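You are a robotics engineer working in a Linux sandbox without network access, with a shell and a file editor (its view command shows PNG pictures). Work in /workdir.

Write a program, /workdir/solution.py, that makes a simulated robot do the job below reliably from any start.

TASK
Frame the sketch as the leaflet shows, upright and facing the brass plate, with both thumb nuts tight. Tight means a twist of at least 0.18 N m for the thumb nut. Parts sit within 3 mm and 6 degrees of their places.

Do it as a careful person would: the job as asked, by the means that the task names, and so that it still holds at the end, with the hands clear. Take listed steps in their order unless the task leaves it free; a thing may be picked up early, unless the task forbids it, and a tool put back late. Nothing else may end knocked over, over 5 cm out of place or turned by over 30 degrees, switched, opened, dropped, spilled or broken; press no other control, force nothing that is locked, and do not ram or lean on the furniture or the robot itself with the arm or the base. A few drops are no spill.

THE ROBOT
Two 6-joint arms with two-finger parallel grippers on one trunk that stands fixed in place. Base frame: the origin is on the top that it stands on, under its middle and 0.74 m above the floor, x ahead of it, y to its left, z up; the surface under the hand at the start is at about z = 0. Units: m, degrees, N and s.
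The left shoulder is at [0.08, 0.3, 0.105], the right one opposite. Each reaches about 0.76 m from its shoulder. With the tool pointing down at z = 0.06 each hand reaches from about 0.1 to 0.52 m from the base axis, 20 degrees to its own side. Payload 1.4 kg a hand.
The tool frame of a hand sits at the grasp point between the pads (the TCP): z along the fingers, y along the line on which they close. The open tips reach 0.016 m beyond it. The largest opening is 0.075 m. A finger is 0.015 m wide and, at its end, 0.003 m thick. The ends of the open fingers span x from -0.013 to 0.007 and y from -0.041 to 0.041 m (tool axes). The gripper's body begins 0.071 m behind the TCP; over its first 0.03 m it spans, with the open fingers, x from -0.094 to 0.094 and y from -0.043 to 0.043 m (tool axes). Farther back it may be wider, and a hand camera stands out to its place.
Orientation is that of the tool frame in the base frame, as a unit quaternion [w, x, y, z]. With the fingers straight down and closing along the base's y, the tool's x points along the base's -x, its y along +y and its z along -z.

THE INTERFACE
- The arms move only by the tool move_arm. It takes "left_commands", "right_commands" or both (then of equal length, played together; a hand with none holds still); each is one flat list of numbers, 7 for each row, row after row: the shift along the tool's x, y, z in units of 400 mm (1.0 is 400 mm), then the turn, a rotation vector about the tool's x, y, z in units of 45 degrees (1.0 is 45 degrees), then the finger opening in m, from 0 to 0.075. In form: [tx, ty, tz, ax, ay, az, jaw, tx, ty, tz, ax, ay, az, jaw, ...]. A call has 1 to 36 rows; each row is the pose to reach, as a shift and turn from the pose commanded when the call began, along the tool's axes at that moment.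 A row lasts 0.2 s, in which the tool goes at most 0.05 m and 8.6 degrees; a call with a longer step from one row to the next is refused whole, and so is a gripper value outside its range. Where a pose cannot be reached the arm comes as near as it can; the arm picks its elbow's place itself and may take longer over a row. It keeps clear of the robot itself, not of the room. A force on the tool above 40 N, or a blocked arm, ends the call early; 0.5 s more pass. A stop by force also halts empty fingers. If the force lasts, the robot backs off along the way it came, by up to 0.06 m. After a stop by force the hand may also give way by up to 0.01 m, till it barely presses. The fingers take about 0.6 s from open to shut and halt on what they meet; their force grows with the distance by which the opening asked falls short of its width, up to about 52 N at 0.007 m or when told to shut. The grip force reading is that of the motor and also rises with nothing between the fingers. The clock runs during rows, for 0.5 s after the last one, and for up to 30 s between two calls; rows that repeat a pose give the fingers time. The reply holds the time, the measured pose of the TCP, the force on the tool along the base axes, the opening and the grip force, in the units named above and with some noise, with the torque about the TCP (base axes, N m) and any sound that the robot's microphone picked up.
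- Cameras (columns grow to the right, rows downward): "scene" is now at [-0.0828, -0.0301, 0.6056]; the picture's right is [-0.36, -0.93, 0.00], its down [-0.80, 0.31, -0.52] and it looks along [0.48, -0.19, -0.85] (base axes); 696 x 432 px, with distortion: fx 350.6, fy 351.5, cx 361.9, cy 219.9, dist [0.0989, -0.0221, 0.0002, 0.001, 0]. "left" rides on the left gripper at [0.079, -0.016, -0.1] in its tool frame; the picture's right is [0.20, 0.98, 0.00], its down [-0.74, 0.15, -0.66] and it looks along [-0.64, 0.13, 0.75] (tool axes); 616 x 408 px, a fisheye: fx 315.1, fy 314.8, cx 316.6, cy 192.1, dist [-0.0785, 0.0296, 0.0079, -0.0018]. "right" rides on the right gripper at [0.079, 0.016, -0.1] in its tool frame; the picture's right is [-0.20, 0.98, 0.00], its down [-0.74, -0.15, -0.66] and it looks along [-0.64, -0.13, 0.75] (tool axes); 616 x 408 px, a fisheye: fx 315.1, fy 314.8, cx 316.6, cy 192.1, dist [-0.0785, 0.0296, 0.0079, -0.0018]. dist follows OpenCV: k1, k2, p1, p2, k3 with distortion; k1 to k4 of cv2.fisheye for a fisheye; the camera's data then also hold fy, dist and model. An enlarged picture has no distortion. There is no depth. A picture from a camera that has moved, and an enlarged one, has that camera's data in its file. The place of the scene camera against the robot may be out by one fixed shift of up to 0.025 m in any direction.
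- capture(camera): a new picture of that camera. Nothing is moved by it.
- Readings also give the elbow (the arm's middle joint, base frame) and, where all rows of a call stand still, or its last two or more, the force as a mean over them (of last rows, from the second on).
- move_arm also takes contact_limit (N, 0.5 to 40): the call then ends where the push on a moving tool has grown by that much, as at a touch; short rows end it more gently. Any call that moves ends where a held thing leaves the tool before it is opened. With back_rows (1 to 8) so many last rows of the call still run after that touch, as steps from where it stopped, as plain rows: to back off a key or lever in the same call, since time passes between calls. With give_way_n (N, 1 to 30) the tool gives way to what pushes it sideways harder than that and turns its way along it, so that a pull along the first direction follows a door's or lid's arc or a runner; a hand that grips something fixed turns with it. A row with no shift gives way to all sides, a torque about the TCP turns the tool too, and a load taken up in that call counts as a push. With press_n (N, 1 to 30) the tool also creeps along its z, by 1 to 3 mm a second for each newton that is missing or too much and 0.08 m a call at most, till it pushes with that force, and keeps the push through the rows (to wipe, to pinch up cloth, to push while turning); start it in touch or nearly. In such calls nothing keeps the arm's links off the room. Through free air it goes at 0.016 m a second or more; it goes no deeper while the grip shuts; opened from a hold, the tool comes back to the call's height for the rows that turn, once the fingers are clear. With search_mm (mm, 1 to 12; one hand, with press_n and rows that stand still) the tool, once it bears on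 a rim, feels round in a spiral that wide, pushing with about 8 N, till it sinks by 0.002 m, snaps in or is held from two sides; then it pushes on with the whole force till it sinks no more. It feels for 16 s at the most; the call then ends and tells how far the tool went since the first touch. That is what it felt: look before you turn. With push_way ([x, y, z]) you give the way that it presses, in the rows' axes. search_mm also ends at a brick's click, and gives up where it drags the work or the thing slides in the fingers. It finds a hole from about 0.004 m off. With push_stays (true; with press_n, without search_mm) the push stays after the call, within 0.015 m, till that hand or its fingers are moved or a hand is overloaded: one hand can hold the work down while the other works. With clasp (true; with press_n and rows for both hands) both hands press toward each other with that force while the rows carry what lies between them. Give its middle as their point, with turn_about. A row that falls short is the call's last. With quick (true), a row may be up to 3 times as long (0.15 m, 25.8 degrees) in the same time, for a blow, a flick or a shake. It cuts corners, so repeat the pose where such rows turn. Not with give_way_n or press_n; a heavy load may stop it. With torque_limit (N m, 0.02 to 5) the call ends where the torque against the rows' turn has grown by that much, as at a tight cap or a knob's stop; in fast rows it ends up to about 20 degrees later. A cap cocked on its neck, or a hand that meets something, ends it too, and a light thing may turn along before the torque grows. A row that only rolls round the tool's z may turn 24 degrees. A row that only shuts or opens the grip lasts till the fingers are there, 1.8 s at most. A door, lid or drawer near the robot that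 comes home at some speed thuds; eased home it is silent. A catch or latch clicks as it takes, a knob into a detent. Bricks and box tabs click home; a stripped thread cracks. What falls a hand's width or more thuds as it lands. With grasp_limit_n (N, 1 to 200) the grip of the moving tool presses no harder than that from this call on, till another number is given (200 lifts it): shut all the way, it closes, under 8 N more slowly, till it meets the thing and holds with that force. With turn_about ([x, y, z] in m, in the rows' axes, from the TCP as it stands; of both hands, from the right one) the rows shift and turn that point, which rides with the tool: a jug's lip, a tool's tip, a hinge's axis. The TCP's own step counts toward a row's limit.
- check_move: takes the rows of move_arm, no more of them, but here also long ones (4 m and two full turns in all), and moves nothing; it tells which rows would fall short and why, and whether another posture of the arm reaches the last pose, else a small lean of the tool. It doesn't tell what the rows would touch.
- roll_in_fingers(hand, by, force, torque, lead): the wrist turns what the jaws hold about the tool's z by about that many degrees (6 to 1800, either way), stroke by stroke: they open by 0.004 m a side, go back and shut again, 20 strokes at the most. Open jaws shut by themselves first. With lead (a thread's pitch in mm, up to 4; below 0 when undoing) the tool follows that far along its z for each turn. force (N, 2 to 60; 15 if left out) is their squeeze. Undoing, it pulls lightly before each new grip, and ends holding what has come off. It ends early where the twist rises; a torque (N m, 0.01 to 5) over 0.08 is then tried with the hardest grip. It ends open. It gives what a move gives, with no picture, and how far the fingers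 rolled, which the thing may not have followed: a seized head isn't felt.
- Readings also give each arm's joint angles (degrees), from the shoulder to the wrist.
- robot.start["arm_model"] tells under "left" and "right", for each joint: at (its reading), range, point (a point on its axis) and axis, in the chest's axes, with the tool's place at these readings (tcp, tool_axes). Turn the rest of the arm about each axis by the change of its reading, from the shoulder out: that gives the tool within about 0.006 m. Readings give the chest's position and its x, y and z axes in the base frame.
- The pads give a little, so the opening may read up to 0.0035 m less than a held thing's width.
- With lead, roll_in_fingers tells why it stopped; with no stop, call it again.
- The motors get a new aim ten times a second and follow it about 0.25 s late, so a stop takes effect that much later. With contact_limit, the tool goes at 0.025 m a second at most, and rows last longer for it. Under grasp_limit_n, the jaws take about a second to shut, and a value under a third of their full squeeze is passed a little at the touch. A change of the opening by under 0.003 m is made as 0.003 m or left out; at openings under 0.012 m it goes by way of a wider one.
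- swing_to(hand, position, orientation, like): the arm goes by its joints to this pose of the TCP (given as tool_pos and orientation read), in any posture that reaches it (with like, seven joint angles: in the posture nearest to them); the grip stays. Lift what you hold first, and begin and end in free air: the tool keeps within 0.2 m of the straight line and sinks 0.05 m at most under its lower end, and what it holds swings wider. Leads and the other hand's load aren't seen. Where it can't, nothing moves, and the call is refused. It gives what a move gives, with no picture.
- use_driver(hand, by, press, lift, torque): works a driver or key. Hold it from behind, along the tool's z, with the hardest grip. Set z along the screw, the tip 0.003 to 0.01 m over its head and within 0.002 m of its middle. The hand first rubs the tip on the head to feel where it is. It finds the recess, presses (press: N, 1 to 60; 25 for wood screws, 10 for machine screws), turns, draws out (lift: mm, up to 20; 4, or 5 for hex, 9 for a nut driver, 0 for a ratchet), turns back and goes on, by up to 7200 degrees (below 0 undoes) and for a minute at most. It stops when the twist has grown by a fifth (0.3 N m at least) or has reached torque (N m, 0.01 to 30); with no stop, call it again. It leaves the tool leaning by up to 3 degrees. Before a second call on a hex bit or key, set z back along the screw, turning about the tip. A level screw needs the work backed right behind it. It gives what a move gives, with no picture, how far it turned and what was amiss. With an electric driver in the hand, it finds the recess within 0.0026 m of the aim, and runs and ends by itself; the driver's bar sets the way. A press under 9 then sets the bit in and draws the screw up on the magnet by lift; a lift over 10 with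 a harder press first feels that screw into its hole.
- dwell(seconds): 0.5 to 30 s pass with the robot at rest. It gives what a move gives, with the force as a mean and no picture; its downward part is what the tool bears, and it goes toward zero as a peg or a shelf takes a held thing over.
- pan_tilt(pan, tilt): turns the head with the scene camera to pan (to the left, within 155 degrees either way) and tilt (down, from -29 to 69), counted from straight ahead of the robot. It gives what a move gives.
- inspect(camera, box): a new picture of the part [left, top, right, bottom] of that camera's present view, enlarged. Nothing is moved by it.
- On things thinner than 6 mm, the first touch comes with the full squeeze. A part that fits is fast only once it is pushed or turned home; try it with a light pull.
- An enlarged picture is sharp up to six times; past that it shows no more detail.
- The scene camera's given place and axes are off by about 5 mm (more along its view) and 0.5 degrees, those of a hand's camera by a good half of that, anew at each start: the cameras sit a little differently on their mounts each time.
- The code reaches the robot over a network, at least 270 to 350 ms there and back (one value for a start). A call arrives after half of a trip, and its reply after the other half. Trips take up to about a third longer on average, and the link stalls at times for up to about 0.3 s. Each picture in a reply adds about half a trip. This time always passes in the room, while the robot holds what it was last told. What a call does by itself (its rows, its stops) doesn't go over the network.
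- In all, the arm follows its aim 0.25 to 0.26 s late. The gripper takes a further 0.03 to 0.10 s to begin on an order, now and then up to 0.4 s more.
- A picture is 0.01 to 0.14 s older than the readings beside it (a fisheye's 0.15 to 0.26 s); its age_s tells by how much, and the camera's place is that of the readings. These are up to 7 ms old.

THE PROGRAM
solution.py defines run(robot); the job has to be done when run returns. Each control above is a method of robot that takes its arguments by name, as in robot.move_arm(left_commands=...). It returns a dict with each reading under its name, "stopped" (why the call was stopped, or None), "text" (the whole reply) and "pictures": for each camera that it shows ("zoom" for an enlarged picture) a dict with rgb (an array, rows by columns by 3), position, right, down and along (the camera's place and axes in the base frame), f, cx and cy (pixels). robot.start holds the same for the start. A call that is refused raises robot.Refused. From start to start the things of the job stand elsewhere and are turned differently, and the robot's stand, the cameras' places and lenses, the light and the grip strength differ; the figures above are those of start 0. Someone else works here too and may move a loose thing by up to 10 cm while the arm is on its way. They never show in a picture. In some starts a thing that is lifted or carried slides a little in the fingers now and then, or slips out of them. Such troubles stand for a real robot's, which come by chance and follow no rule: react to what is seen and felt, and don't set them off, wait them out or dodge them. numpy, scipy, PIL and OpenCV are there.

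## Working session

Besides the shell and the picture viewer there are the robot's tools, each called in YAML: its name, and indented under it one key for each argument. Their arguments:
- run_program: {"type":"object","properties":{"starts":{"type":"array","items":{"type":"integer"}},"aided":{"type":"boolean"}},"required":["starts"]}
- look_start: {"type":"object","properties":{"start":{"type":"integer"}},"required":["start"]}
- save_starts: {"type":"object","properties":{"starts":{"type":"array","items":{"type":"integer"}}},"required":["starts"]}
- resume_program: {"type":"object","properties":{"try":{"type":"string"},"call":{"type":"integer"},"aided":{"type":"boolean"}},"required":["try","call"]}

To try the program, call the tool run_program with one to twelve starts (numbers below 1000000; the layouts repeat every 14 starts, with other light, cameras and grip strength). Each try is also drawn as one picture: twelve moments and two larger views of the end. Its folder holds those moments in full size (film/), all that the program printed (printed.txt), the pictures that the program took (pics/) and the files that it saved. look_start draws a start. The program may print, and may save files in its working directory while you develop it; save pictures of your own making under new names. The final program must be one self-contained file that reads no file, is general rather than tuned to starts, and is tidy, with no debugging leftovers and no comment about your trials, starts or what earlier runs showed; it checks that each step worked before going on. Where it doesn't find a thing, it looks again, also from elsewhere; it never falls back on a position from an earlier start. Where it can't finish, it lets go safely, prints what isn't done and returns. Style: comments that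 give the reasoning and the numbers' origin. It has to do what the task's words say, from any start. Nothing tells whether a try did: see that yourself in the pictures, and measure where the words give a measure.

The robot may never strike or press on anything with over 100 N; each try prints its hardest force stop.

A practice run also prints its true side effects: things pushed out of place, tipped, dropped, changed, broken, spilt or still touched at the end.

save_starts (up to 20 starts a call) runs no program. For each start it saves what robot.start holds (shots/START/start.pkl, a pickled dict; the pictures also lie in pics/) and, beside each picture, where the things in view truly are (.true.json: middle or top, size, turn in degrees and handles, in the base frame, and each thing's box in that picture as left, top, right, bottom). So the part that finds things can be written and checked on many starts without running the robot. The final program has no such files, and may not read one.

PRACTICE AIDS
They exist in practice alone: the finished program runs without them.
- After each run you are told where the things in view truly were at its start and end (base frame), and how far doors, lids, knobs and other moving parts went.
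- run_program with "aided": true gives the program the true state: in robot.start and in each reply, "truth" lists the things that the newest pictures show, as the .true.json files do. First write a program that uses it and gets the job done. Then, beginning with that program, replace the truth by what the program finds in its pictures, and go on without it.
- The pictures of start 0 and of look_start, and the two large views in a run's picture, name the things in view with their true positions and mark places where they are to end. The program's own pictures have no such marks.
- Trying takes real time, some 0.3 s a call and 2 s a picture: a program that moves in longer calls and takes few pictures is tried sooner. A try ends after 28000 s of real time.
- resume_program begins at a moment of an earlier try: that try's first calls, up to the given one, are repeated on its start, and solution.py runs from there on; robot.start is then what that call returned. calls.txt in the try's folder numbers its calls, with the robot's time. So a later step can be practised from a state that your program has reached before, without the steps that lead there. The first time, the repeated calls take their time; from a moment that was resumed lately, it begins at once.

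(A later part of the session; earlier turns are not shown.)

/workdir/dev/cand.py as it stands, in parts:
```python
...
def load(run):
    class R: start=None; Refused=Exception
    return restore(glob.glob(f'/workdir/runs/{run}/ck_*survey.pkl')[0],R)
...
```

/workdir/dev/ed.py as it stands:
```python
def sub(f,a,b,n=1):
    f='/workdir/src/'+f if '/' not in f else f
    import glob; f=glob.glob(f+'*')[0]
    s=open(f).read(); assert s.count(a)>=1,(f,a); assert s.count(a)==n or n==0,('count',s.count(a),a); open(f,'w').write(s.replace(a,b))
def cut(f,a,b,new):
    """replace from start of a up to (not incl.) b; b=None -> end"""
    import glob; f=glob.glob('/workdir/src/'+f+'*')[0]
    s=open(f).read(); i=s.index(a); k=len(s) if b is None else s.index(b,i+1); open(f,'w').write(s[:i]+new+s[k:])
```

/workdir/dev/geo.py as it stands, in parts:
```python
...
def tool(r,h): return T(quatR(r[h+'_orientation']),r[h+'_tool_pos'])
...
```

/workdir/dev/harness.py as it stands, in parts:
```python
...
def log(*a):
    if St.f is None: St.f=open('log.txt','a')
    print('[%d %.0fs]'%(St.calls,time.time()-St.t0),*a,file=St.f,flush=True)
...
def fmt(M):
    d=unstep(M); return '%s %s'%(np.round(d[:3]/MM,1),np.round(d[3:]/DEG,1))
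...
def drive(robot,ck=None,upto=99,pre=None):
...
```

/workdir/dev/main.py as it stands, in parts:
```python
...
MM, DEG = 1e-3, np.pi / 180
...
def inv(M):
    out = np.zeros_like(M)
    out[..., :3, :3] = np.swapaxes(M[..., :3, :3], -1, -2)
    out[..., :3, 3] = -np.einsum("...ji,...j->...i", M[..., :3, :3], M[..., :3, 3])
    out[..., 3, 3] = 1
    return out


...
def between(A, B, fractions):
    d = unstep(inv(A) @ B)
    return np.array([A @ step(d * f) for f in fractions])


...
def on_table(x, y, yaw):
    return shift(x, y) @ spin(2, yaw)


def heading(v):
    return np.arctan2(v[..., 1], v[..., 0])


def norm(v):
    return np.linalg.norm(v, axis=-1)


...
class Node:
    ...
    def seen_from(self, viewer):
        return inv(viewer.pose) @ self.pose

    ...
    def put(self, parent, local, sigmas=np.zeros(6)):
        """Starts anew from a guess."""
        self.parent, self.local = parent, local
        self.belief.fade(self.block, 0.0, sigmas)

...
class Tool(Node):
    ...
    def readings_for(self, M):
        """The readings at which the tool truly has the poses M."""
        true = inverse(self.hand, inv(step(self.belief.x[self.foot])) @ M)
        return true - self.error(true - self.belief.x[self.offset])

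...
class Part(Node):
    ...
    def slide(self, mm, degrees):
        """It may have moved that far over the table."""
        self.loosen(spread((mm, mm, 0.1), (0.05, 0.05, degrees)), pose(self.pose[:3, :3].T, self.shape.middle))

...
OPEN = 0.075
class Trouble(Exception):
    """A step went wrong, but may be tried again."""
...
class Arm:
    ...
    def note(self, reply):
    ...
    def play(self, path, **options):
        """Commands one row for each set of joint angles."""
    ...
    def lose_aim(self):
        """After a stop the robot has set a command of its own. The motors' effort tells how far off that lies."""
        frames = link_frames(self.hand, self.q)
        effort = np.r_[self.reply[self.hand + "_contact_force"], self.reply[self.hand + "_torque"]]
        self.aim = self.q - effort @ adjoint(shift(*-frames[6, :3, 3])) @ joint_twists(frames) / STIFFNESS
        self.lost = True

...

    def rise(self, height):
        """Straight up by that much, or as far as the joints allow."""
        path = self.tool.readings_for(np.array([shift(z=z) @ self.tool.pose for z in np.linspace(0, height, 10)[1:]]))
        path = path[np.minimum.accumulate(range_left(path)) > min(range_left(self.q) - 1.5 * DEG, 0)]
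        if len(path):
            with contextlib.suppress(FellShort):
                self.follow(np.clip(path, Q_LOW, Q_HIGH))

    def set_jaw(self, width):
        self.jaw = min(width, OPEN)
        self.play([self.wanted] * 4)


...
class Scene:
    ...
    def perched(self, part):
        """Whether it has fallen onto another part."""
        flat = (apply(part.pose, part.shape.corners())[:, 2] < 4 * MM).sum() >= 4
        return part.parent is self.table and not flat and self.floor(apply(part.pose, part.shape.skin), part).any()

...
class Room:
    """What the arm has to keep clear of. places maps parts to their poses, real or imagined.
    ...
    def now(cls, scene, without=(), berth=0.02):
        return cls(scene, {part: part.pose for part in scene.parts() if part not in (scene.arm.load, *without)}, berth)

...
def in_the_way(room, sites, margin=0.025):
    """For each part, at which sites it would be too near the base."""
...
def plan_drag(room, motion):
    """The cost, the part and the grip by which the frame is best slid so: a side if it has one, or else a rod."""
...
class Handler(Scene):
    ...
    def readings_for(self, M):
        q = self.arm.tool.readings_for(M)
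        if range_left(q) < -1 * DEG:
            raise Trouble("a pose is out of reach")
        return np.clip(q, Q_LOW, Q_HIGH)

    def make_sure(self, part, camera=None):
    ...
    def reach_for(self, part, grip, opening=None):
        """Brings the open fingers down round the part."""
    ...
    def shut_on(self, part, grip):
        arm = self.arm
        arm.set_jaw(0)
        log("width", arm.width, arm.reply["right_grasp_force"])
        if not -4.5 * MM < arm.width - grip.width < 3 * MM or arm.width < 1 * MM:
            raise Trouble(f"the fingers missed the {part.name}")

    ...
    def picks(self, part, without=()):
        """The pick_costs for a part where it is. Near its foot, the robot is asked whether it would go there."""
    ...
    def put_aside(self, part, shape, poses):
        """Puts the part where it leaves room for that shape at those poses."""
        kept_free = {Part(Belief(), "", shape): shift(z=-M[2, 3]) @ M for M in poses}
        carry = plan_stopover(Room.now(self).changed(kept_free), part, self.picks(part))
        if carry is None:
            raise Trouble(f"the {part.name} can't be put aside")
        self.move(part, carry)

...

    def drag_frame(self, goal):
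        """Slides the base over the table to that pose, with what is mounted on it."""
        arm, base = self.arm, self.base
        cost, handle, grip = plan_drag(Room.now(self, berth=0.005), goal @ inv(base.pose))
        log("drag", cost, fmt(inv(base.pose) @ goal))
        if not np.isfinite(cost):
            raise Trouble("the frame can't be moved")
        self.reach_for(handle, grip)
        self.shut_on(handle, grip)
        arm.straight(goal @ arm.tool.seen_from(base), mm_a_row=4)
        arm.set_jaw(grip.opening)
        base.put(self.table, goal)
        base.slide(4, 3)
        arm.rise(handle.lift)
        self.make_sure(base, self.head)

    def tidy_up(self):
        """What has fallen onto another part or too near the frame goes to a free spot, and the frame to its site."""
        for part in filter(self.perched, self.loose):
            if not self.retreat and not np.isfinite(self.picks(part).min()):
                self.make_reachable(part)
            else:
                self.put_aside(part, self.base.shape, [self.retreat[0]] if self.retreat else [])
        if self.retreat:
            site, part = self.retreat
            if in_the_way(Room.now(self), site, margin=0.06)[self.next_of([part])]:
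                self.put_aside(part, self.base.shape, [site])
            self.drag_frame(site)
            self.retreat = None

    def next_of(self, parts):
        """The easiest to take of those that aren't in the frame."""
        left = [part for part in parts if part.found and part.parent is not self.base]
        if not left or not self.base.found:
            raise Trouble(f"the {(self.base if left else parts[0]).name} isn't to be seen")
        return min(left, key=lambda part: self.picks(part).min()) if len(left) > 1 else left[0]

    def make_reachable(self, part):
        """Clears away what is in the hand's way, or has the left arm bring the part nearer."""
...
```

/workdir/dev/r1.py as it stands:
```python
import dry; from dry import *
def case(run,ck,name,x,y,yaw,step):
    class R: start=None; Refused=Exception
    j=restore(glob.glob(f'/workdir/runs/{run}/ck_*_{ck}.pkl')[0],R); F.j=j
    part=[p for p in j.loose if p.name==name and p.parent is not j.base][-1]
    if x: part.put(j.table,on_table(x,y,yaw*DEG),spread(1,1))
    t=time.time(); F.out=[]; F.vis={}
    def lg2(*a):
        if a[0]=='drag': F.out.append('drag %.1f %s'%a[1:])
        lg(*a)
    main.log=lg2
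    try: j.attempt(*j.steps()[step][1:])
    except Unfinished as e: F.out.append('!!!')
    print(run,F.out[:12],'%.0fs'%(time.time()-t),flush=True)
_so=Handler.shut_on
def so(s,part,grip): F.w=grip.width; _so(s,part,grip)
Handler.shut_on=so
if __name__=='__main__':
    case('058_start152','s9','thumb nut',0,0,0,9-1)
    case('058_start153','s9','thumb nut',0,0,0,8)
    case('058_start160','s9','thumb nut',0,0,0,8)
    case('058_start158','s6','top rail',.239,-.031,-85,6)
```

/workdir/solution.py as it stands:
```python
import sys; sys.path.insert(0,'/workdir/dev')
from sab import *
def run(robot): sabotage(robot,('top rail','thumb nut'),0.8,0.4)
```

```bash
cd /workdir && cat dev/harness.py dev/wrap.py dev/build.py && ls runs | tail -25 && df -h /workdir | tail -1
```

```text
"""dev wrapper: logs to log.txt, saves overlays, checkpoints"""
import sys,pickle,time,os,traceback
sys.path.insert(0,'/workdir/dev')
import main; from main import *; from dbg import overlay
np.set_printoptions(suppress=True,linewidth=200,precision=2)
class St: calls=0; t0=time.time(); pics=0; truth={}; f=None; n=0; sim=0
def log(*a):
    if St.f is None: St.f=open('log.txt','a')
    print('[%d %.0fs]'%(St.calls,time.time()-St.t0),*a,file=St.f,flush=True)
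main.log=log; main.print=lambda *a:None
class Rob:
    def __init__(s,r): s.r=r; s.start=r.start; s.Refused=r.Refused
    def __getattr__(s,n):
        if n.startswith('__') or n=='r': raise AttributeError(n)
        def f(**k):
            o=getattr(s.r,n)(**k); St.calls+=1
            if o.get('truth'): St.truth=o['truth']
            if n not in('capture','inspect','check_move'):
                t=o['text']
                if o.get('stopped') or n not in('move_arm',) or 'sound' in t or 'out of reach' in t or 'hear' in t: log(n,'|',str(o.get('stopped'))[:70],o['right_tool_pos'],'|',' ; '.join(l for l in t.split('\n') if not l.startswith(('left_','right_','chest','head','time')))[:400])
            return o
        return f
    def __reduce__(s): return (int,())
def fmt(M):
    d=unstep(M); return '%s %s'%(np.round(d[:3]/MM,1),np.round(d[3:]/DEG,1))
main.fmt=fmt
def save(m,tag):
    os.makedirs('ov',exist_ok=True); St.n+=1
    cv2.imwrite('ov/%04d_%02d_%s.jpg'%(St.calls,St.n%100,tag.replace(' ','')),overlay(m)[:,:,::-1],[1,88])
_bm=main.best_match; _me=Scene.measure; _cf=Scene.confirm
def bm(p,sh,M,S,h):
    m=_bm(p,sh,M,S,h); St.m=m; St.M=M; St.h=h
    if m is not None: St.all.append(m)
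    with open('cases.pkl','ab') as f: pickle.dump(dict(call=St.calls,lens={k:v for k,v in p.data.items() if k!='rgb'},colour=p.camera.table_colour,name=St.name,M=M,S=S,cells=[c.cell_contents for c in h.__closure__]),f)
    return m
St.all=[]; main.best_match=bm
def me(s,pic,part):
    St.all=[]; St.name=part.name; r=_me(s,pic,part); m=St.m
    if len(St.all)>1: log('   WIDER',pic.camera.name,part.name,['q%.2f n%d'%(a.quality,len(a.points)) for a in St.all])
    if m is None: log('   see',pic.camera.name,part.name,'-')
    else: log('   see',pic.camera.name,part.name,r,'n%d q%.2f s%.0f c%.2f'%(len(m.points),m.quality,m.surprise,m.colour_share(St.h)),fmt(inv(St.M)@m.M)); save(m,pic.camera.name+'_'+part.name)
    return r
def cf(s,part,spot,rest,cam):
    St.all=[]; St.name=part.name; r=_cf(s,part,spot,rest,cam); A=sorted(St.all,key=lambda m:-m.explained(.55 if part in s.nuts else .4)*(1+m.marks_seen()))
    log('  confirm',cam.name,part.name,r,fmt(spot),'rests',len(rest),' '.join('e%.0f/q%.2f/s%.0f/c%.2f'%(m.explained(.55 if part in s.nuts else .4),m.quality,m.surprise,m.colour_share(St.h)) for m in A[:4]))
    if A: save(A[0],'cf_'+cam.name+'_'+part.name)
    return r
Scene.measure=me; Scene.confirm=cf
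def checkpoint(job,name):
    with open('ck_%d_%s.pkl'%(St.calls,name),'wb') as f: pickle.dump((St.calls,job),f)
    log('CHECKPOINT',name)
main.checkpoint=checkpoint
def restore(path,robot):
    St.calls,job=pickle.load(open(path,'rb')); r=Rob(robot)
    job.robot=job.arm.robot=job.idle_arm.robot=r
    return job
def report(job):
    for p in job.loose+job.sheets:
        if p.found: M=p.pose; log('   at',p.name,np.round(apply(M,[p.shape.size*EZ/2])[0]/MM,1),'yaw %.1f'%(heading(M[:3,0])/DEG),'up',np.round(M[2,:3],2))
        else: log('   MISSING',p.name)
    t=job.arm.tool; x=job.belief.x; log('   cal',x[t.offset]/DEG,x[t.sag]/DEG,x[t.foot]/spread(1,1),x[job.arm.camera.block]/spread(1,1),x[job.head.block]/spread(1,1))
def refresh(job):
    """give a restored job the present shapes and grips"""
    class R: start=pickle.load(open('/workdir/shots/0/start.pkl','rb'))
    new=type(job)(R)
    for a,b in zip(job.loose+job.sheets,new.loose+new.sheets):
        for k,v in b.__dict__.items():
            if k in('shape','grips','lift','mass','rock') or k not in a.__dict__: setattr(a,k,v)
    for a,b in((job,new),(job.arm,new.arm),(job.idle_arm,new.arm)):
        for k,v in b.__dict__.items():
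            if k not in a.__dict__: setattr(a,k,v)
    return job
_rs=restore
def restore(path,robot):
    j=_rs(path,robot); j.__class__=getattr(main,'Framer',Handler); return refresh(j)
def drive(robot,ck=None,upto=99,pre=None):
    if ck: j=restore('/workdir/runs/'+ck,robot)
    else:
        j=Framer(Rob(robot)); j.begin(); j.done=0; report(j); checkpoint(j,'survey')
    if pre: pre(j)
    try:
        for i,(name,*st) in enumerate(j.steps()):
            if j.done<=i<upto:
                log('STEP',name); j.attempt(*st); j.done=i+1; checkpoint(j,'s%d'%j.done)
        log('DONE')
    except Unfinished as e: log('UNFINISHED',e)
    except Exception: log('CRASH',traceback.format_exc())
    if upto==99:
        try: j.withdraw()
        except Exception: log('CRASH',traceback.format_exc())
    return j
import sys; sys.path.insert(0,'/workdir/dev')
from harness import *
import resource
def run(robot):
    drive(robot); log('RSS',resource.getrusage(resource.RUSAGE_SELF).ru_maxrss//1024)
import glob,sys,ast
code='\n\n'.join(open(f).read().rstrip('\n')+'\n' for f in sorted(glob.glob('/workdir/src/*.py')))
open('/workdir/dev/main.py','w').write(code)
def strip(code):
    drop=set()
    for n in ast.walk(ast.parse(code)):
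        if isinstance(n,ast.Expr) and isinstance(n.value,ast.Call) and getattr(n.value.func,'id','')=='log':
            drop|=set(range(n.lineno,n.end_lineno+1))
    out=''.join(l for i,l in enumerate(code.splitlines(True),1) if i not in drop)
    assert 'fmt(' not in out
    compile(out,'solution','exec')
    return out
open('/workdir/dev/final.py','w').write(strip(code))
if 'final' in sys.argv: open('/workdir/solution.py','w').write(strip(code))
if 'wrap' in sys.argv: open('/workdir/solution.py','w').write(open('/workdir/dev/wrap.py').read())
056_start138
056_start139
056_start140
056_start141
056_start142
057_start138
057_start142
057_start143
057_start144
057_start145
057_start146
057_start147
057_start148
057_start149
057_start150
058_start151
058_start152
058_start153
058_start154
058_start155
058_start156
058_start157
058_start158
058_start159
058_start160
/dev/vda        252G   16G   66G  19% /
```

```bash
cd /workdir && python dev/build.py && cd dev && sed -i "s/,0,0,0,9-1)/,0,0,0,9)/; s/,0,0,0,8)/,0,0,0,9)/g; s/.239,-.031,-85,6/.232,-.031,-85,6/" r1.py && timeout 550 python r1.py; cd ..; ls runs/058_start152 runs/058_start155 runs/058_start158 | grep ck_; python dev/lint.py
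```

```text
058_start152 ['drag 2.4 [-60.  -0.   0.] [ 0.  0. -0.]', 'take thumb nut c12.9 l47', 'down r305 az-32 turn0 up1', 'drag 2.4 [60.  0.  0.] [-0. -0.  0.]', 'take thumb nut c2.9 l15'] 19s
058_start153 ['drag 2.0 [-30. -60.  -0.] [-0. -0. -0.]', 'take thumb nut c12.6 l47', 'down r305 az-24 turn0 up1', 'drag 2.0 [30. 60.  0.] [0. 0. 0.]', 'take thumb nut c2.8 l15'] 17s
058_start160 ['drag 1.6 [-30. -30.   0.] [-0. -0. -0.]', 'take thumb nut c4.5 l15', 'down r270 az-0 turn0 up1', 'drag 1.6 [30. 30.  0.] [0. 0. 0.]', 'take thumb nut c2.8 l15'] 16s
058_start158 ['drag 0.4 [  0. -30.   0.] [ 0. -0. -0.]', 'take top rail c3.4 l-10', 'down r340 az40 turn240 up1', 'drag 0.4 [-0. 30.  0.] [0. 0. 0.]', 'take top rail c1.0 l-10'] 6s
ck_138_s2.pkl
ck_225_s3.pkl
ck_24_survey.pkl
ck_257_s4.pkl
ck_291_s5.pkl
ck_322_s6.pkl
ck_403_s7.pkl
ck_503_s8.pkl
ck_629_s9.pkl
ck_65_s1.pkl
ck_141_s2.pkl
ck_244_s3.pkl
ck_26_survey.pkl
ck_275_s4.pkl
ck_318_s5.pkl
ck_33_s1.pkl
ck_360_s6.pkl
ck_447_s7.pkl
ck_141_s2.pkl
ck_235_s3.pkl
ck_24_survey.pkl
ck_267_s4.pkl
ck_295_s5.pkl
ck_326_s6.pkl
ck_52_s1.pkl
```

```bash
cd /workdir && for r in 152 153 155 158 160; do echo == $r; grep -nE "SABOTAGE|TROUBLE|UNFINISHED|CHECKPOINT s[5-9]|CRASH" runs/058_start$r/log.txt | cut -c1-150 | tail -14; done
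```

```text
== 152
449:[403 689s] CHECKPOINT s7
464:[431 709s] SABOTAGE thumb nut [ 252.6 -192.1  172.4] [-0.   0.7 34.4]
466:[433 711s] TROUBLE sabotage
518:[503 810s] CHECKPOINT s8
625:[629 1041s] CHECKPOINT s9
632:[635 1067s] TROUBLE the thumb nut is out of reach
638:[642 1088s] TROUBLE the thumb nut is out of reach
644:[649 1109s] TROUBLE the thumb nut is out of reach
650:[656 1129s] TROUBLE the thumb nut is out of reach
656:[663 1151s] TROUBLE the thumb nut is out of reach
662:[670 1173s] TROUBLE the thumb nut is out of reach
668:[677 1204s] TROUBLE the thumb nut is out of reach
674:[684 1228s] TROUBLE the thumb nut is out of reach
675:[684 1228s] UNFINISHED too many setbacks
== 153
440:[371 678s] CHECKPOINT s7
455:[426 704s] SABOTAGE thumb nut [ 249.1 -105.2  168.4] [-1.1 -0.6 47. ]
457:[428 705s] TROUBLE sabotage
505:[494 791s] CHECKPOINT s8
625:[636 1048s] CHECKPOINT s9
633:[644 1075s] TROUBLE the thumb nut is out of reach
640:[652 1098s] TROUBLE the thumb nut is out of reach
647:[660 1119s] TROUBLE the thumb nut is out of reach
654:[668 1141s] TROUBLE the thumb nut is out of reach
661:[676 1165s] TROUBLE the thumb nut is out of reach
668:[684 1196s] TROUBLE the thumb nut is out of reach
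675:[692 1221s] TROUBLE the thumb nut is out of reach
682:[700 1245s] TROUBLE the thumb nut is out of reach
683:[700 1245s] UNFINISHED too many setbacks
== 155
387:[360 639s] CHECKPOINT s6
400:[382 658s] SABOTAGE top rail [134.3  25.  137.6] [ -4.6   0.3 103.9]
402:[384 659s] TROUBLE sabotage
495:[447 738s] CHECKPOINT s7
509:[475 759s] SABOTAGE thumb nut [ 301.8 -184.6  146.1] [-1.6 -0.2 44.6]
511:[477 762s] TROUBLE sabotage
533:[498 801s] TROUBLE the thumb nut can't be put aside
538:[503 818s] TROUBLE the thumb nut can't be put aside
543:[508 833s] TROUBLE the thumb nut can't be put aside
548:[513 848s] TROUBLE the thumb nut can't be put aside
553:[518 864s] TROUBLE the thumb nut can't be put aside
558:[523 880s] TROUBLE the thumb nut can't be put aside
563:[528 895s] TROUBLE the thumb nut can't be put aside
564:[528 895s] UNFINISHED too many setbacks
== 158
280:[295 559s] CHECKPOINT s5
344:[326 614s] CHECKPOINT s6
356:[348 630s] SABOTAGE top rail [237.  -32.9 162.1] [ 0.2 -1.7 95. ]
358:[350 631s] TROUBLE sabotage
387:[376 667s] TROUBLE the top rail is out of reach
398:[384 681s] TROUBLE the top rail is out of reach
409:[392 695s] TROUBLE the top rail is out of reach
420:[400 709s] TROUBLE the top rail is out of reach
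431:[408 722s] TROUBLE the top rail is out of reach
442:[416 739s] TROUBLE the top rail is out of reach
453:[424 754s] TROUBLE the top rail is out of reach
454:[424 754s] UNFINISHED too many setbacks
== 160
479:[456 790s] CHECKPOINT s7
494:[500 813s] SABOTAGE thumb nut [ 255.  -132.2  169.6] [-0.9  0.9 53. ]
496:[502 814s] TROUBLE sabotage
548:[608 904s] CHECKPOINT s8
677:[763 1168s] CHECKPOINT s9
685:[772 1196s] TROUBLE the thumb nut is out of reach
692:[780 1220s] TROUBLE the thumb nut is out of reach
699:[788 1239s] TROUBLE the thumb nut is out of reach
706:[796 1257s] TROUBLE the thumb nut is out of reach
713:[804 1276s] TROUBLE the thumb nut is out of reach
720:[812 1296s] TROUBLE the thumb nut is out of reach
727:[820 1315s] TROUBLE the thumb nut is out of reach
734:[828 1334s] TROUBLE the thumb nut is out of reach
735:[828 1334s] UNFINISHED too many setbacks
```

```bash
cd /workdir && cat >> dev/harness.py <<'E'
def pick_resume(robot,cases,**k):
    """cases: (ck, call, lost part name or None); chooses by the readings in calls.txt's moment"""
    here=os.getcwd(); log('cwd',here)
    for ck,call,lost in cases:
        if lost is None:
            j=pickle.load(open('/workdir/runs/'+ck,'rb'))[1]
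            if norm(np.array(j.arm.reply['right_tool_pos'])-robot.start['right_tool_pos'])>1*MM: continue
            return drive(robot,ck,**k)
    for ck,call,lost in cases:
        if lost is not None and abs(robot.start['time_s']-call)<1.5:
            def pre(j):
                for a in(j.arm,j.idle_arm): a.note(robot.start); a.lose_aim(); a.jaw=min(a.width,OPEN)
                p=[p for p in j.loose if p.name==lost and p.parent is j.table]
                for x in p: x.parent=None
            return drive(robot,ck,pre=pre,**k)
    log('no case',robot.start['time_s'])
E
grep -E "^ *(528|529)\b" runs/058_start155/calls.txt | cut -c1-200; grep -E "^ *(424|425)\b" runs/058_start158/calls.txt | cut -c1-200; head -3 runs/058_start158/calls.txt | cut -c1-200
```

```text
528 1017.9 s inspect
529 1029.6 s move_arm
424 897.8 s inspect
425 902.8 s move_arm
1 0.3 s capture
2 3.2 s move_arm
3 9.3 s move_arm
```

```bash
cd /workdir && cat > solution.py <<'E'
import sys; sys.path.insert(0,'/workdir/dev')
from harness import *
def run(robot):
    pick_resume(robot,[('058_start152/ck_629_s9.pkl',0,None),('058_start153/ck_636_s9.pkl',0,None),('058_start160/ck_763_s9.pkl',0,None),
      ('058_start155/ck_447_s7.pkl',1017.9,'thumb nut'),('058_start158/ck_326_s6.pkl',897.8,'top rail')])
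E
```

```text
(no output)
```

resume_program:
  try: "058_start152"
  call: 629
  aided: true

```text
start 152: the program ran to its end; ended at 1501 s after 76 calls; force stops 0; side effects: none; picture: runs/059_start152/film.png
truly, at the start (base frame, m): frame base middle [0.201, -0.204, 0.073], turned -89.0 degrees; frame side middle [0.221, -0.051, 0.051], turned 113.0 degrees; frame side middle [0.108, -0.141, 0.051], turned -176.0 degrees; ball and cone sketch middle [0.377, -0.148, 0.053], turned -93.0 degrees; window mount middle [0.337, -0.147, 0.053], turned -93.0 degrees; acrylic pane middle [0.297, -0.145, 0.053], turned -93.0 degrees; top rail middle [0.168, 0.085, 0.007], turned 21.0 degrees; thumb nut middle [0.356, -0.273, 0.009], turned -49.0 degrees; thumb nut middle [0.26, -0.418, 0.009], turned 142.0 degrees; manikin chest middle [0.301, 0.26, 0.05], turned -90.0 degrees; manikin thigh middle [0.301, 0.375, 0.05], turned -90.0 degrees; manikin forearm middle [0.231, 0.297, 0.052], turned -90.0 degrees; manikin shin middle [0.238, 0.375, 0.05], turned -90.0 degrees; manikin forearm middle [0.231, 0.227, 0.052], turned -90.0 degrees; sheet rack middle [0.335, -0.147, 0.012], turned -93.0 degrees; peg board middle [0.233, 0.3, 0.021], turned -90.0 degrees
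truly, at the end (base frame, m): frame base middle [0.206, -0.072, 0.073], turned -92.0 degrees; frame side middle [0.209, 0.004, 0.067], turned 89.0 degrees; frame side middle [0.204, -0.148, 0.067], turned -93.0 degrees; ball and cone sketch middle [0.217, -0.072, 0.068], turned -92.0 degrees; window mount middle [0.206, -0.071, 0.068], turned -92.0 degrees; acrylic pane middle [0.195, -0.071, 0.068], turned -92.0 degrees; top rail middle [0.206, -0.072, 0.125], turned 88.0 degrees; thumb nut middle [0.267, -0.188, 0.009], turned -14.0 degrees; thumb nut middle [0.209, 0.007, 0.141], turned -27.0 degrees; manikin chest middle [0.301, 0.26, 0.05], turned -90.0 degrees; manikin thigh middle [0.301, 0.375, 0.05], turned -90.0 degrees; manikin forearm middle [0.231, 0.297, 0.052], turned -90.0 degrees; manikin shin middle [0.238, 0.375, 0.05], turned -90.0 degrees; manikin forearm middle [0.231, 0.227, 0.052], turned -90.0 degrees; peg board middle [0.233, 0.3, 0.021], turned -90.0 degrees; manikin leaflet middle [0.519, 0.49, 0.133], turned -90.0 degrees
```

```bash
cd /workdir && cut -c1-190 runs/059_start152/log.txt | head -120
```

```text
[0 443s] cwd /workdir/runs/059_start152
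[629 443s] STEP second thumb nut
[630 443s]    see scene base True n253 q0.94 s0 c0.73 [-0. -0.  0.] [-0.  0. -0.]
[631 444s]    see scene rack True n367 q0.97 s0 c1.00 [ 0.  0. -0.] [-0.  0.  0.]
[631 444s] asked thumb nut 0 0 inf
[631 453s] plan inf [ 0.  0. 20.] [  0. 165.   0.] None
[632 455s] asked thumb nut 1 1 6.820923415758619
[632 455s] asked thumb nut 0 0 inf
[632 458s] drag 2.41477509076973 [-60.   0.   0.] [ 0. -0.  0.]
[634 461s]    see right side True n128 q0.94 s0 c1.00 [0.1 1.  0.3] [ 0.2  0.  -0. ]
[635 462s] down [2.1 0.4 1. ] [-0.   0.3  0. ]
[636 463s]    see right side True n120 q0.92 s0 c1.00 [0.1 0.4 0.1] [ 0.1  0.  -0.1]
[637 465s] width 0.0351 57.7
[641 473s]    WIDER scene base ['q0.62 n271', 'q0.61 n273']
[641 473s]    see scene base True n273 q0.61 s13 c0.68 [15.3 -1.2  0.8] [-0.   0.8 -2.2]
[641 473s] asked thumb nut 0 0 inf
[641 482s] TROUBLE the thumb nut can't be put aside
[644 486s]    WIDER scene base ['q0.57 n270', 'q0.66 n259']
[644 486s]    see scene base False n259 q0.66 s9 c0.75 [ 5.9 -0.2  0.9] [ 0.3 -0.1 -0.1]
[645 487s]    see scene base True n246 q0.71 s9 c0.72 [15.  0.  0.] [ 0.  -0.  -0.1]
[646 488s]    see scene rack True n149 q0.88 s0 c0.67 [ 0.  0. -0.] [-0.  0.  0.]
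[647 488s]    WIDER scene thumb nut ['q0.42 n103', 'q0.48 n108']
[647 488s]    see scene thumb nut False n108 q0.48 s19 c0.00 [-8.7  3.1 -2.6] [-0.4 -0.4  2.7]
[648 489s]    WIDER scene thumb nut ['q0.41 n107', 'q0.44 n107']
[648 489s]    see scene thumb nut False n107 q0.44 s4 c0.00 [-9.2  4.3 -0.7] [-0.1  0.1 -0.9]
[652 492s]    see scene base True n128 q0.70 s0 c0.52 [ 0. -0. -0.] [-0. -0.  0.]
[653 493s]    WIDER right base ['q0.62 n142', 'q0.64 n136']
[653 493s]    see right base False n136 q0.64 s3 c0.55 [ 4.8 -0.9 -2.2] [-0.2 -0.4 -0.1]
[653 493s]    see right rack True n217 q0.95 s1 c1.00 [-1.5 -0.5 -0.1] [-0.   0.1  0.2]
[655 494s]    see right rack True n372 q0.98 s1 c1.00 [ 0.9  0.1 -0. ] [-0.  -0.  -0.2]
[657 496s]    WIDER right base ['q0.57 n170', 'q0.64 n155']
[657 496s]    see right base True n155 q0.64 s3 c0.39 [-3.3  0.3  1.1] [ 0.3 -0.  -0.1]
[657 496s]    see right rack True n296 q0.91 s2 c0.99 [-0.4  0.3  0.2] [0.  0.  0.1]
[659 498s]    WIDER right base ['q0.47 n143', 'q0.69 n180']
[659 498s]    see right base False n180 q0.69 s39 c0.42 [11.5 -0.4 -5. ] [-0.6  1.3 -0.6]
[659 498s]    see right rack True n251 q0.98 s1 c1.00 [0.4 0.7 0.3] [ 0.   0.  -0.2]
[661 499s]    WIDER scene base ['q0.69 n130', 'q0.71 n130']
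[661 499s]    see scene base False n130 q0.71 s1 c0.51 [ 1.7 -0.4 -0. ] [-0.1  0.   0.1]
[661 499s]    see scene rack True n198 q0.77 s0 c1.00 [-0. -0. -0.] [-0.  0. -0.]
[662 500s]    WIDER right base ['q0.69 n135', 'q0.87 n138']
[662 500s]    see right base True n138 q0.87 s24 c0.37 [ 8.   0.5 -5.7] [ 0.   1.3 -0.1]
[662 500s]    WIDER right rack ['q0.64 n274', 'q0.96 n248']
[662 500s]    see right rack True n248 q0.96 s27 c0.99 [-10.3   0.1   6.6] [0.2 0.  0.3]
[662 500s]   confirm scene thumb nut False [ 260. -188.    0.] [ 0.  0. 45.] rests 3 
[662 501s]   confirm scene thumb nut False [ 260. -188.    0.] [ 0.  0. 45.] rests 3 
[664 508s]   confirm right thumb nut False [ 260. -188.    0.] [ 0.  0. 45.] rests 3 e292/q0.79/s1/c0.27 e-33/q0.53/s9/c0.30 e-53/q0.51/s3/c0.34 e-160/q0.38/s1/c0.49
[667 511s]    see scene base True n130 q0.74 s0 c0.48 [ 0.1 -0.4 -0. ] [ 0.   0.  -0.1]
[667 511s]    see scene rack True n196 q0.79 s1 c1.00 [ 0.2 -0.7 -0. ] [-0.  -0.   0.1]
[668 512s]    see right base True n154 q0.85 s22 c0.31 [ 9.7 -0.8 -7.6] [-0.  -1.2 -0.1]
[668 512s]    see right rack True n341 q0.80 s11 c0.98 [-1.1  1.8  2.3] [ 0.5 -0.1 -0. ]
[670 513s]    WIDER right base ['q0.48 n185', 'q0.81 n185']
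[670 513s]    see right base True n185 q0.81 s16 c0.45 [ 5.4 -6.4 -0.1] [-0.8  0.5 -0.2]
[670 513s]    see right rack True n251 q0.83 s2 c1.00 [-0.2 -1.   0.4] [ 0.  -0.   0.1]
[672 514s]    WIDER right base ['q0.30 n176', 'q0.71 n174']
[672 514s]    see right base True n174 q0.71 s10 c0.48 [ 4.6 -4.5  0.6] [-0.6  0.9 -0.5]
[672 515s]    see right rack True n400 q0.86 s5 c1.00 [ 0.2 -0.6  2.5] [0.2 0.  0. ]
[674 516s]    see right base True n164 q0.82 s21 c0.79 [ 2.9 -2.7  0.5] [-0.4 -0.1 -0. ]
[674 516s]    see right rack False n353 q0.85 s2 c1.00 [ 0.3 -0.4 -0.3] [-0.1  0.1 -0.1]
[676 517s]    see scene base False n48 q0.62 s0 c1.00 [0.  0.3 0. ] [-0.   0.  -0.1]
[676 517s]    see scene rack True n78 q0.74 s0 c1.00 [-0.1 -0.  -0. ] [-0. -0.  0.]
[677 518s]    see right base True n122 q0.84 s12 c0.35 [ 1.6 -1.4 -1.5] [-0.2 -0.1 -0.1]
[677 518s]    WIDER right rack ['q0.63 n68', 'q0.84 n71']
[677 518s]    see right rack True n71 q0.84 s3 c1.00 [-3.6 -0.2 -0.3] [-0.1 -0.1  0.2]
[677 518s]   confirm scene thumb nut False [ 260. -192.    0.] [ 0.  0. 45.] rests 3 
[677 518s]   confirm scene thumb nut False [ 260. -192.    0.] [ 0.  0. 45.] rests 3 
[679 526s]   confirm right thumb nut True [ 260. -192.    0.] [ 0.  0. 45.] rests 3 e134/q0.73/s0/c0.88 e8/q0.55/s5/c0.93 e-28/q0.54/s21/c1.00 e-40/q0.51/s1/c1.00
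[679 526s] asked thumb nut 0 0 inf
[679 532s] TROUBLE the thumb nut can't be put aside
[682 535s]    see scene base True n251 q0.78 s8 c0.70 [ 0.9  0.9 -0. ] [ 0.  -0.  -0.4]
[683 536s]    see scene rack True n436 q0.96 s0 c1.00 [-0.  -0.3 -0. ] [ 0.   0.  -0.3]
[683 536s] asked thumb nut 0 0 inf
[683 542s] TROUBLE the thumb nut can't be put aside
[686 544s]    see scene base True n262 q0.75 s1 c0.73 [ 0.   0.1 -0. ] [ 0. -0. -0.]
[687 545s]    see scene rack True n437 q0.95 s0 c1.00 [ 0.  0. -0.] [0. 0. 0.]
[687 545s] asked thumb nut 0 0 inf
[687 552s] TROUBLE the thumb nut can't be put aside
[690 554s]    see scene base False n262 q0.75 s0 c0.72 [0. 0. 0.] [ 0. -0. -0.]
[691 554s]    see scene base True n230 q0.95 s1 c0.75 [4.4 0.  0.1] [-0. -0. -0.]
[692 555s]    see scene rack True n435 q0.96 s0 c1.00 [-0.  0. -0.] [0. 0. 0.]
[692 555s] asked thumb nut 0 0 inf
[692 561s] TROUBLE the thumb nut can't be put aside
[695 563s]    see scene base True n262 q0.96 s1 c0.74 [0.1 0.  0.1] [ 0. -0. -0.]
[696 564s]    see scene rack True n435 q0.96 s0 c1.00 [ 0.  0. -0.] [0. 0. 0.]
[696 564s] asked thumb nut 0 0 inf
[696 571s] TROUBLE the thumb nut can't be put aside
[699 573s]    see scene base True n262 q0.96 s0 c0.75 [ 0. -0.  0.] [ 0. -0. -0.]
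[700 573s]    see scene rack True n435 q0.95 s0 c1.00 [ 0.  0. -0.] [0. 0. 0.]
[700 573s] asked thumb nut 0 0 inf
[700 579s] TROUBLE the thumb nut can't be put aside
[703 582s]    see scene base True n262 q0.96 s0 c0.78 [ 0. -0.  0.] [ 0. -0. -0.]
[704 582s]    see scene rack True n435 q0.95 s0 c1.00 [ 0.  0. -0.] [0. 0. 0.]
[704 582s] asked thumb nut 0 0 inf
[704 588s] TROUBLE the thumb nut can't be put aside
[704 588s] UNFINISHED too many setbacks
```

View /workdir/runs/059_start152/film.png

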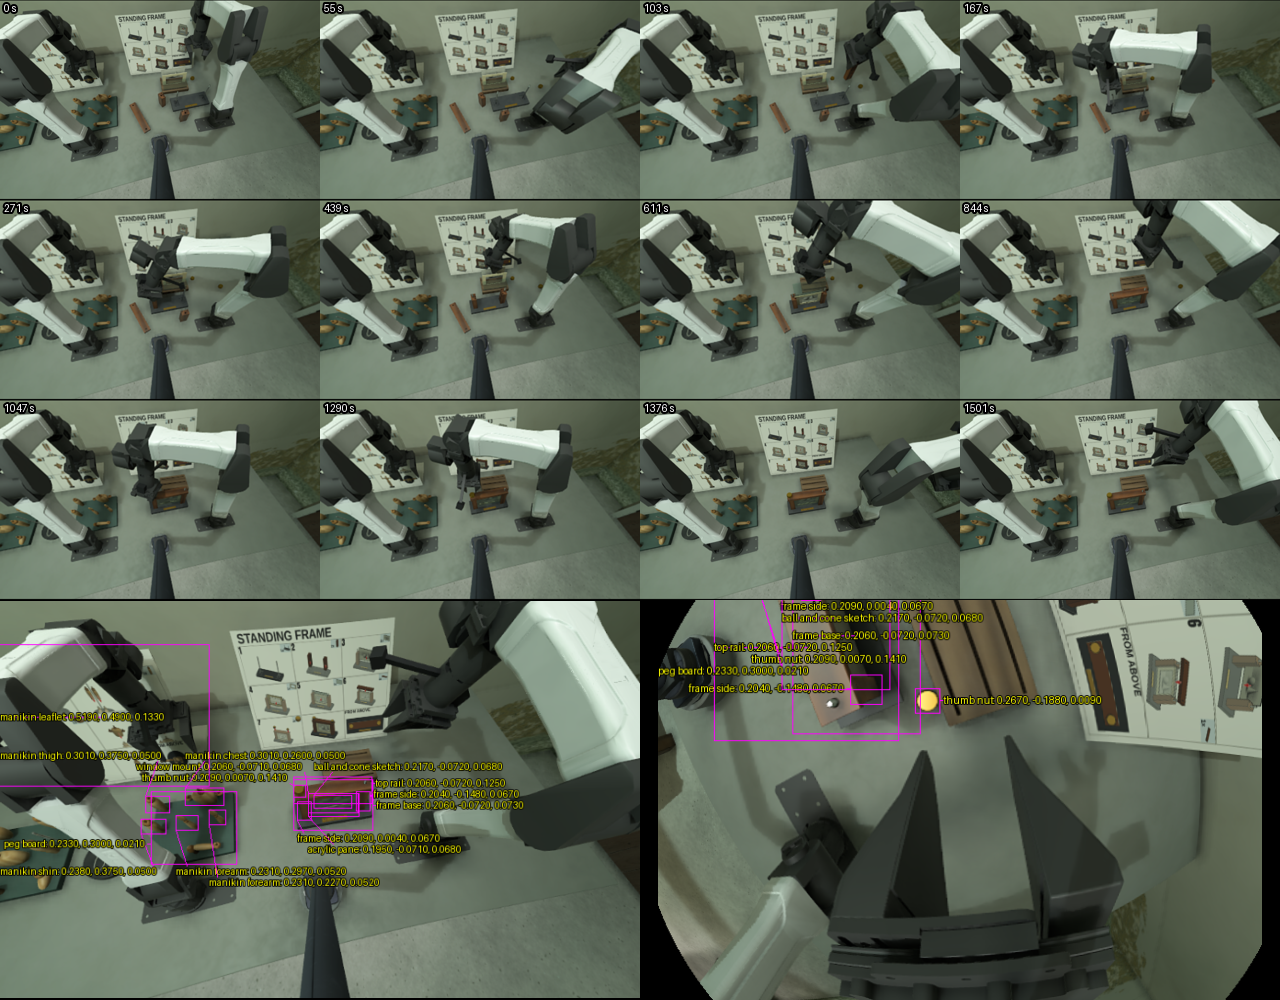

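```bash
cd /workdir && tail -75 runs/059_start152/calls.txt | head -16 | cut -c1-260; ls runs/059_start152 runs/059_start152/pics | head -40; cd dev; python - <<'E'
from harness import *
j=pickle.load(open('/workdir/runs/058_start152/ck_629_s9.pkl','rb'))[1]
print(fmt(j.base.pose), [fmt(n.pose) for n in j.nuts], fmt(j.rack.pose))
E
```

```text
631 1292.2 s inspect
632 1302.4 s check_move
633 1312.5 s move_arm
634 1312.9 s inspect
635 1316.9 s move_arm
636 1317.2 s inspect
637 1319.5 s move_arm
638 1324.7 s move_arm
639 1326.5 s move_arm
640 1330.2 s move_arm
641 1330.5 s inspect
642 1342.3 s move_arm
643 1345.9 s move_arm
644 1346.3 s inspect
645 1347.2 s inspect
646 1348.1 s inspect
runs/059_start152:
calls.txt
cases.pkl
film
film.png
log.txt
ov
pics
printed.txt
solution.py

runs/059_start152/pics:
688_zoom.json
688_zoom.png
689_zoom.json
689_zoom.png
690_zoom.json
690_zoom.png
693_zoom.json
693_zoom.png
695_zoom.json
695_zoom.png
700_zoom.json
700_zoom.png
703_zoom.json
703_zoom.png
704_zoom.json
704_zoom.png
705_zoom.json
705_zoom.png
706_zoom.json
706_zoom.png
707_zoom.json
707_zoom.png
712_scene.json
712_scene.png
713_right.json
713_right.png
715_right.json
715_right.png
[196.5 -87.6   0.5] [  0.1  -0.1 -89.5] ['[ 253.6 -190.3    0. ] [ 0.   0.  41.4]', '[195.9  -8.6 132.8] [ -0.    0.1 -89.4]'] [ 324.4 -151.1   -0.1] [ -0.   -0.  -92.4]
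```

```bash
cd /workdir && cat dev/ed.py && grep -n "def between" -A8 src/10*; grep -n "retreat" src/*
```

```text
def sub(f,a,b,n=1):
    f='/workdir/src/'+f if '/' not in f else f
    import glob; f=glob.glob(f+'*')[0]
    s=open(f).read(); assert s.count(a)>=1,(f,a); assert s.count(a)==n or n==0,('count',s.count(a),a); open(f,'w').write(s.replace(a,b))
def cut(f,a,b,new):
    """replace from start of a up to (not incl.) b; b=None -> end"""
    import glob; f=glob.glob('/workdir/src/'+f+'*')[0]
    s=open(f).read(); i=s.index(a); k=len(s) if b is None else s.index(b,i+1); open(f,'w').write(s[:i]+new+s[k:])
52:def between(A, B, fractions):
53-    d = unstep(inv(A) @ B)
54-    return np.array([A @ step(d * f) for f in fractions])
55-
56-
57-def adjoint(M):
58-    """Takes small moves in the axes of M to moves in the axes that M is given in."""
59-    R, out = M[:3, :3], np.zeros((6, 6))
60-    out[:3, :3] = out[3:, 3:] = R
src/60_scene.py:25:        self.retreat = None                  # the frame's site, while it has made way for a part, and that part
src/70_plans.py:353:def plan_retreat(room, part):
src/80_handling.py:336:            if not self.retreat and not np.isfinite(self.picks(part).min()):
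src/80_handling.py:339:                self.put_aside(part, self.base.shape, [self.retreat[0]] if self.retreat else [])
src/80_handling.py:340:        if self.retreat:
src/80_handling.py:341:            site, part = self.retreat
src/80_handling.py:345:            self.retreat = None
src/80_handling.py:365:            motion = plan_retreat(Room.now(self, berth=0.005), part)
src/80_handling.py:367:                self.retreat = self.base.pose, part
```

```bash
cd /workdir && grep -h "TROUBLE" runs/05[1-6]*/log.txt runs/04[5-9]*/log.txt runs/050*/log.txt 2>/dev/null | sed 's/^\[[^]]*\] //' | cut -c1-90 | sort | uniq -c | sort -rn | head -40; grep -l "base isn't where" runs/0[45]*/log.txt
```

```text
      9 TROUBLE the arm fell short
      8 TROUBLE the sketch can't be taken so that it fits
      7 TROUBLE the side doesn't go home
      6 TROUBLE the base isn't in the fingers as it was
      5 TROUBLE the thumb nut isn't where it was
      5 TROUBLE the thumb nut doesn't get tight
      3 TROUBLE stopped in row 11 (right hand): the held thing left the tool; the commanded pose i
      2 TROUBLE the top rail isn't where it was
      2 TROUBLE the side isn't where it was
      2 TROUBLE the fingers missed the thumb nut
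      2 TROUBLE stopped in row 8 (right hand): the held thing left the tool; the commanded pose is
      2 TROUBLE stopped in row 14 (right hand): the held thing left the tool; the commanded pose i
      1 TROUBLE the top rail doesn't go home
      1 TROUBLE the side doesn't go in
      1 TROUBLE the base isn't where it was
      1 TROUBLE stopped in row 9 (right hand): the held thing left the tool; the commanded pose is
      1 TROUBLE stopped in row 36 (right hand): the held thing left the tool; the commanded pose i
      1 TROUBLE stopped in row 31 (right hand): the held thing left the tool; the commanded pose i
      1 TROUBLE stopped in row 26 (right hand): the held thing left the tool; the commanded pose i
      1 TROUBLE stopped in row 17 (right hand): the force on the tool passed its limit at 41 N (th
      1 TROUBLE stopped in row 15 (right hand): the held thing left the tool; the commanded pose i
      1 TROUBLE stopped in row 10 (right hand): the held thing left the tool; the commanded pose i
runs/048_start111/log.txt
```

```bash
cd /workdir && python - <<'E'
import sys; sys.path.insert(0,'dev')
from ed import *
sub('60',"        self.retreat = None                  # the frame's site, while it has made way for a part, and that part\n",
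"        self.site = None                     # where the frame belongs, while it has made way for a dropped part\n")
cut('80',"    def drag_frame(","    def next_of(",'''    def drag_frame(self, goal):
        """Slides the base over the table to that pose, with what is mounted on it."""
        arm, base = self.arm, self.base
        cost, handle, grip = plan_drag(Room.now(self, berth=0.005), goal @ inv(base.pose))
        log("drag", cost, fmt(inv(base.pose) @ goal))
        if not np.isfinite(cost):
            raise Trouble("the frame can't be moved")
        self.reach_for(handle, grip)
        self.shut_on(handle, grip)
        held = base.seen_from(arm.tool)
        arm.tug(self.readings_for(goal @ inv(held)))
        reached = arm.tool.pose @ held
        log("dragged", fmt(inv(goal) @ reached))
        base.put(self.table, on_table(*reached[:2, 3], heading(reached[:3, 0])))
        base.slide(6, 4)
        arm.set_jaw(grip.opening)
        arm.rise(handle.lift)
        self.make_sure(handle)
        self.make_sure(base, self.head)

    def way_back(self):
        return [] if self.site is None else between(self.base.pose, self.site, np.linspace(0, 1, 4))

    def tidy_up(self):
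        """What has fallen onto another part or into the frame's way goes to a free spot, and the frame to its site."""
        for part in [part for part in (self.rail, *self.sides, *self.nuts) if part.parent is self.table]:
            if self.perched(part) or any(in_the_way(Room.now(self), M, margin=0.01)[part] for M in self.way_back()):
                if not np.isfinite(self.picks(part).min()):
                    return self.make_reachable(part)
                self.put_aside(part, self.base.shape, self.way_back())
        if self.site is not None:
            site, self.site = self.site, None
            self.drag_frame(site)

''')
sub('80','''                self.retreat = self.base.pose, part
                self.drag_frame(motion @ self.base.pose)
                return self.tidy_up()
''','''                self.site = self.base.pose if self.site is None else self.site
                self.drag_frame(motion @ self.base.pose)
                self.put_aside(part, self.base.shape, self.way_back())
                return self.tidy_up()
''')
sub('50','''    def rise(self, height):''','''    def tug(self, q):
        """To these readings with something that drags on the table. The soft joints yield by centimetres
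        before it slides, so the command goes on by what they still miss, and slackens at the end."""
        for _ in range(3):
            self.play(np.linspace(self.wanted, self.wanted + q - self.q, 20)[[*range(20), -1, -1]])
            log("tugged", (q - self.q) / DEG, self.reply["right_contact_force"], self.width)
        self.play(np.linspace(self.wanted, self.q, 8))

    def rise(self, height):''')
E
python dev/build.py && python dev/lint.py; cd dev && timeout 550 python r1.py
```

```text
058_start152 ['drag 2.4 [-60.  -0.   0.] [ 0.  0. -0.]', 'take thumb nut c12.9 l47', 'down r305 az-32 turn0 up1', 'drag 2.4 [60.   0.   0.5] [0.1 0.  0. ]', 'take thumb nut c2.8 l15'] 18s
058_start153 ['drag 2.0 [-30. -60.  -0.] [-0. -0. -0.]', 'take thumb nut c12.6 l47', 'down r305 az-24 turn0 up1', 'drag 2.0 [30.  60.   0.2] [ 0.2  0.  -0. ]', 'take thumb nut c2.8 l15'] 16s
058_start160 ['drag 1.6 [-30. -30.   0.] [-0. -0. -0.]', 'take thumb nut c4.5 l15', 'down r270 az-0 turn0 up1', 'drag 1.6 [30.  30.   0.1] [ 0.2  0.  -0. ]', 'take thumb nut c2.9 l15'] 15s
058_start158 ['drag 0.4 [  0. -30.   0.] [ 0. -0. -0.]', 'take top rail c3.4 l-10', 'down r340 az40 turn240 up1', 'drag 0.4 [-0.  30.   0.1] [ 0. -0.  0.]', 'take top rail c1.0 l-10'] 7s
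```

resume_program:
  try: "058_start152"
  call: 629
  aided: true

```text
start 152: the program ran to its end; ended at 1896 s after 236 calls; force stops 0; side effects: none; picture: runs/060_start152/film.png
truly, at the start (base frame, m): frame base middle [0.201, -0.204, 0.073], turned -89.0 degrees; frame side middle [0.221, -0.051, 0.051], turned 113.0 degrees; frame side middle [0.108, -0.141, 0.051], turned -176.0 degrees; ball and cone sketch middle [0.377, -0.148, 0.053], turned -93.0 degrees; window mount middle [0.337, -0.147, 0.053], turned -93.0 degrees; acrylic pane middle [0.297, -0.145, 0.053], turned -93.0 degrees; top rail middle [0.168, 0.085, 0.007], turned 21.0 degrees; thumb nut middle [0.356, -0.273, 0.009], turned -49.0 degrees; thumb nut middle [0.26, -0.418, 0.009], turned 142.0 degrees; manikin chest middle [0.301, 0.26, 0.05], turned -90.0 degrees; manikin thigh middle [0.301, 0.375, 0.05], turned -90.0 degrees; manikin forearm middle [0.231, 0.297, 0.052], turned -90.0 degrees; manikin shin middle [0.238, 0.375, 0.05], turned -90.0 degrees; manikin forearm middle [0.231, 0.227, 0.052], turned -90.0 degrees; sheet rack middle [0.335, -0.147, 0.012], turned -93.0 degrees; peg board middle [0.233, 0.3, 0.021], turned -90.0 degrees
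truly, at the end (base frame, m): frame base middle [0.208, -0.082, 0.073], turned -92.0 degrees; frame side middle [0.211, -0.006, 0.067], turned 89.0 degrees; frame side middle [0.206, -0.158, 0.067], turned -91.0 degrees; ball and cone sketch middle [0.219, -0.082, 0.068], turned -92.0 degrees; window mount middle [0.208, -0.082, 0.068], turned -92.0 degrees; acrylic pane middle [0.197, -0.081, 0.068], turned -92.0 degrees; top rail middle [0.208, -0.083, 0.125], turned 88.0 degrees; thumb nut middle [0.206, -0.161, 0.141], turned 141.0 degrees; thumb nut middle [0.211, -0.003, 0.141], turned -27.0 degrees; manikin chest middle [0.301, 0.26, 0.05], turned -90.0 degrees; manikin thigh middle [0.301, 0.375, 0.05], turned -90.0 degrees; manikin forearm middle [0.231, 0.297, 0.052], turned -90.0 degrees; manikin shin middle [0.238, 0.375, 0.05], turned -90.0 degrees; manikin forearm middle [0.231, 0.227, 0.052], turned -90.0 degrees; peg board middle [0.233, 0.3, 0.021], turned -90.0 degrees; manikin leaflet middle [0.519, 0.49, 0.133], turned -90.0 degrees
```

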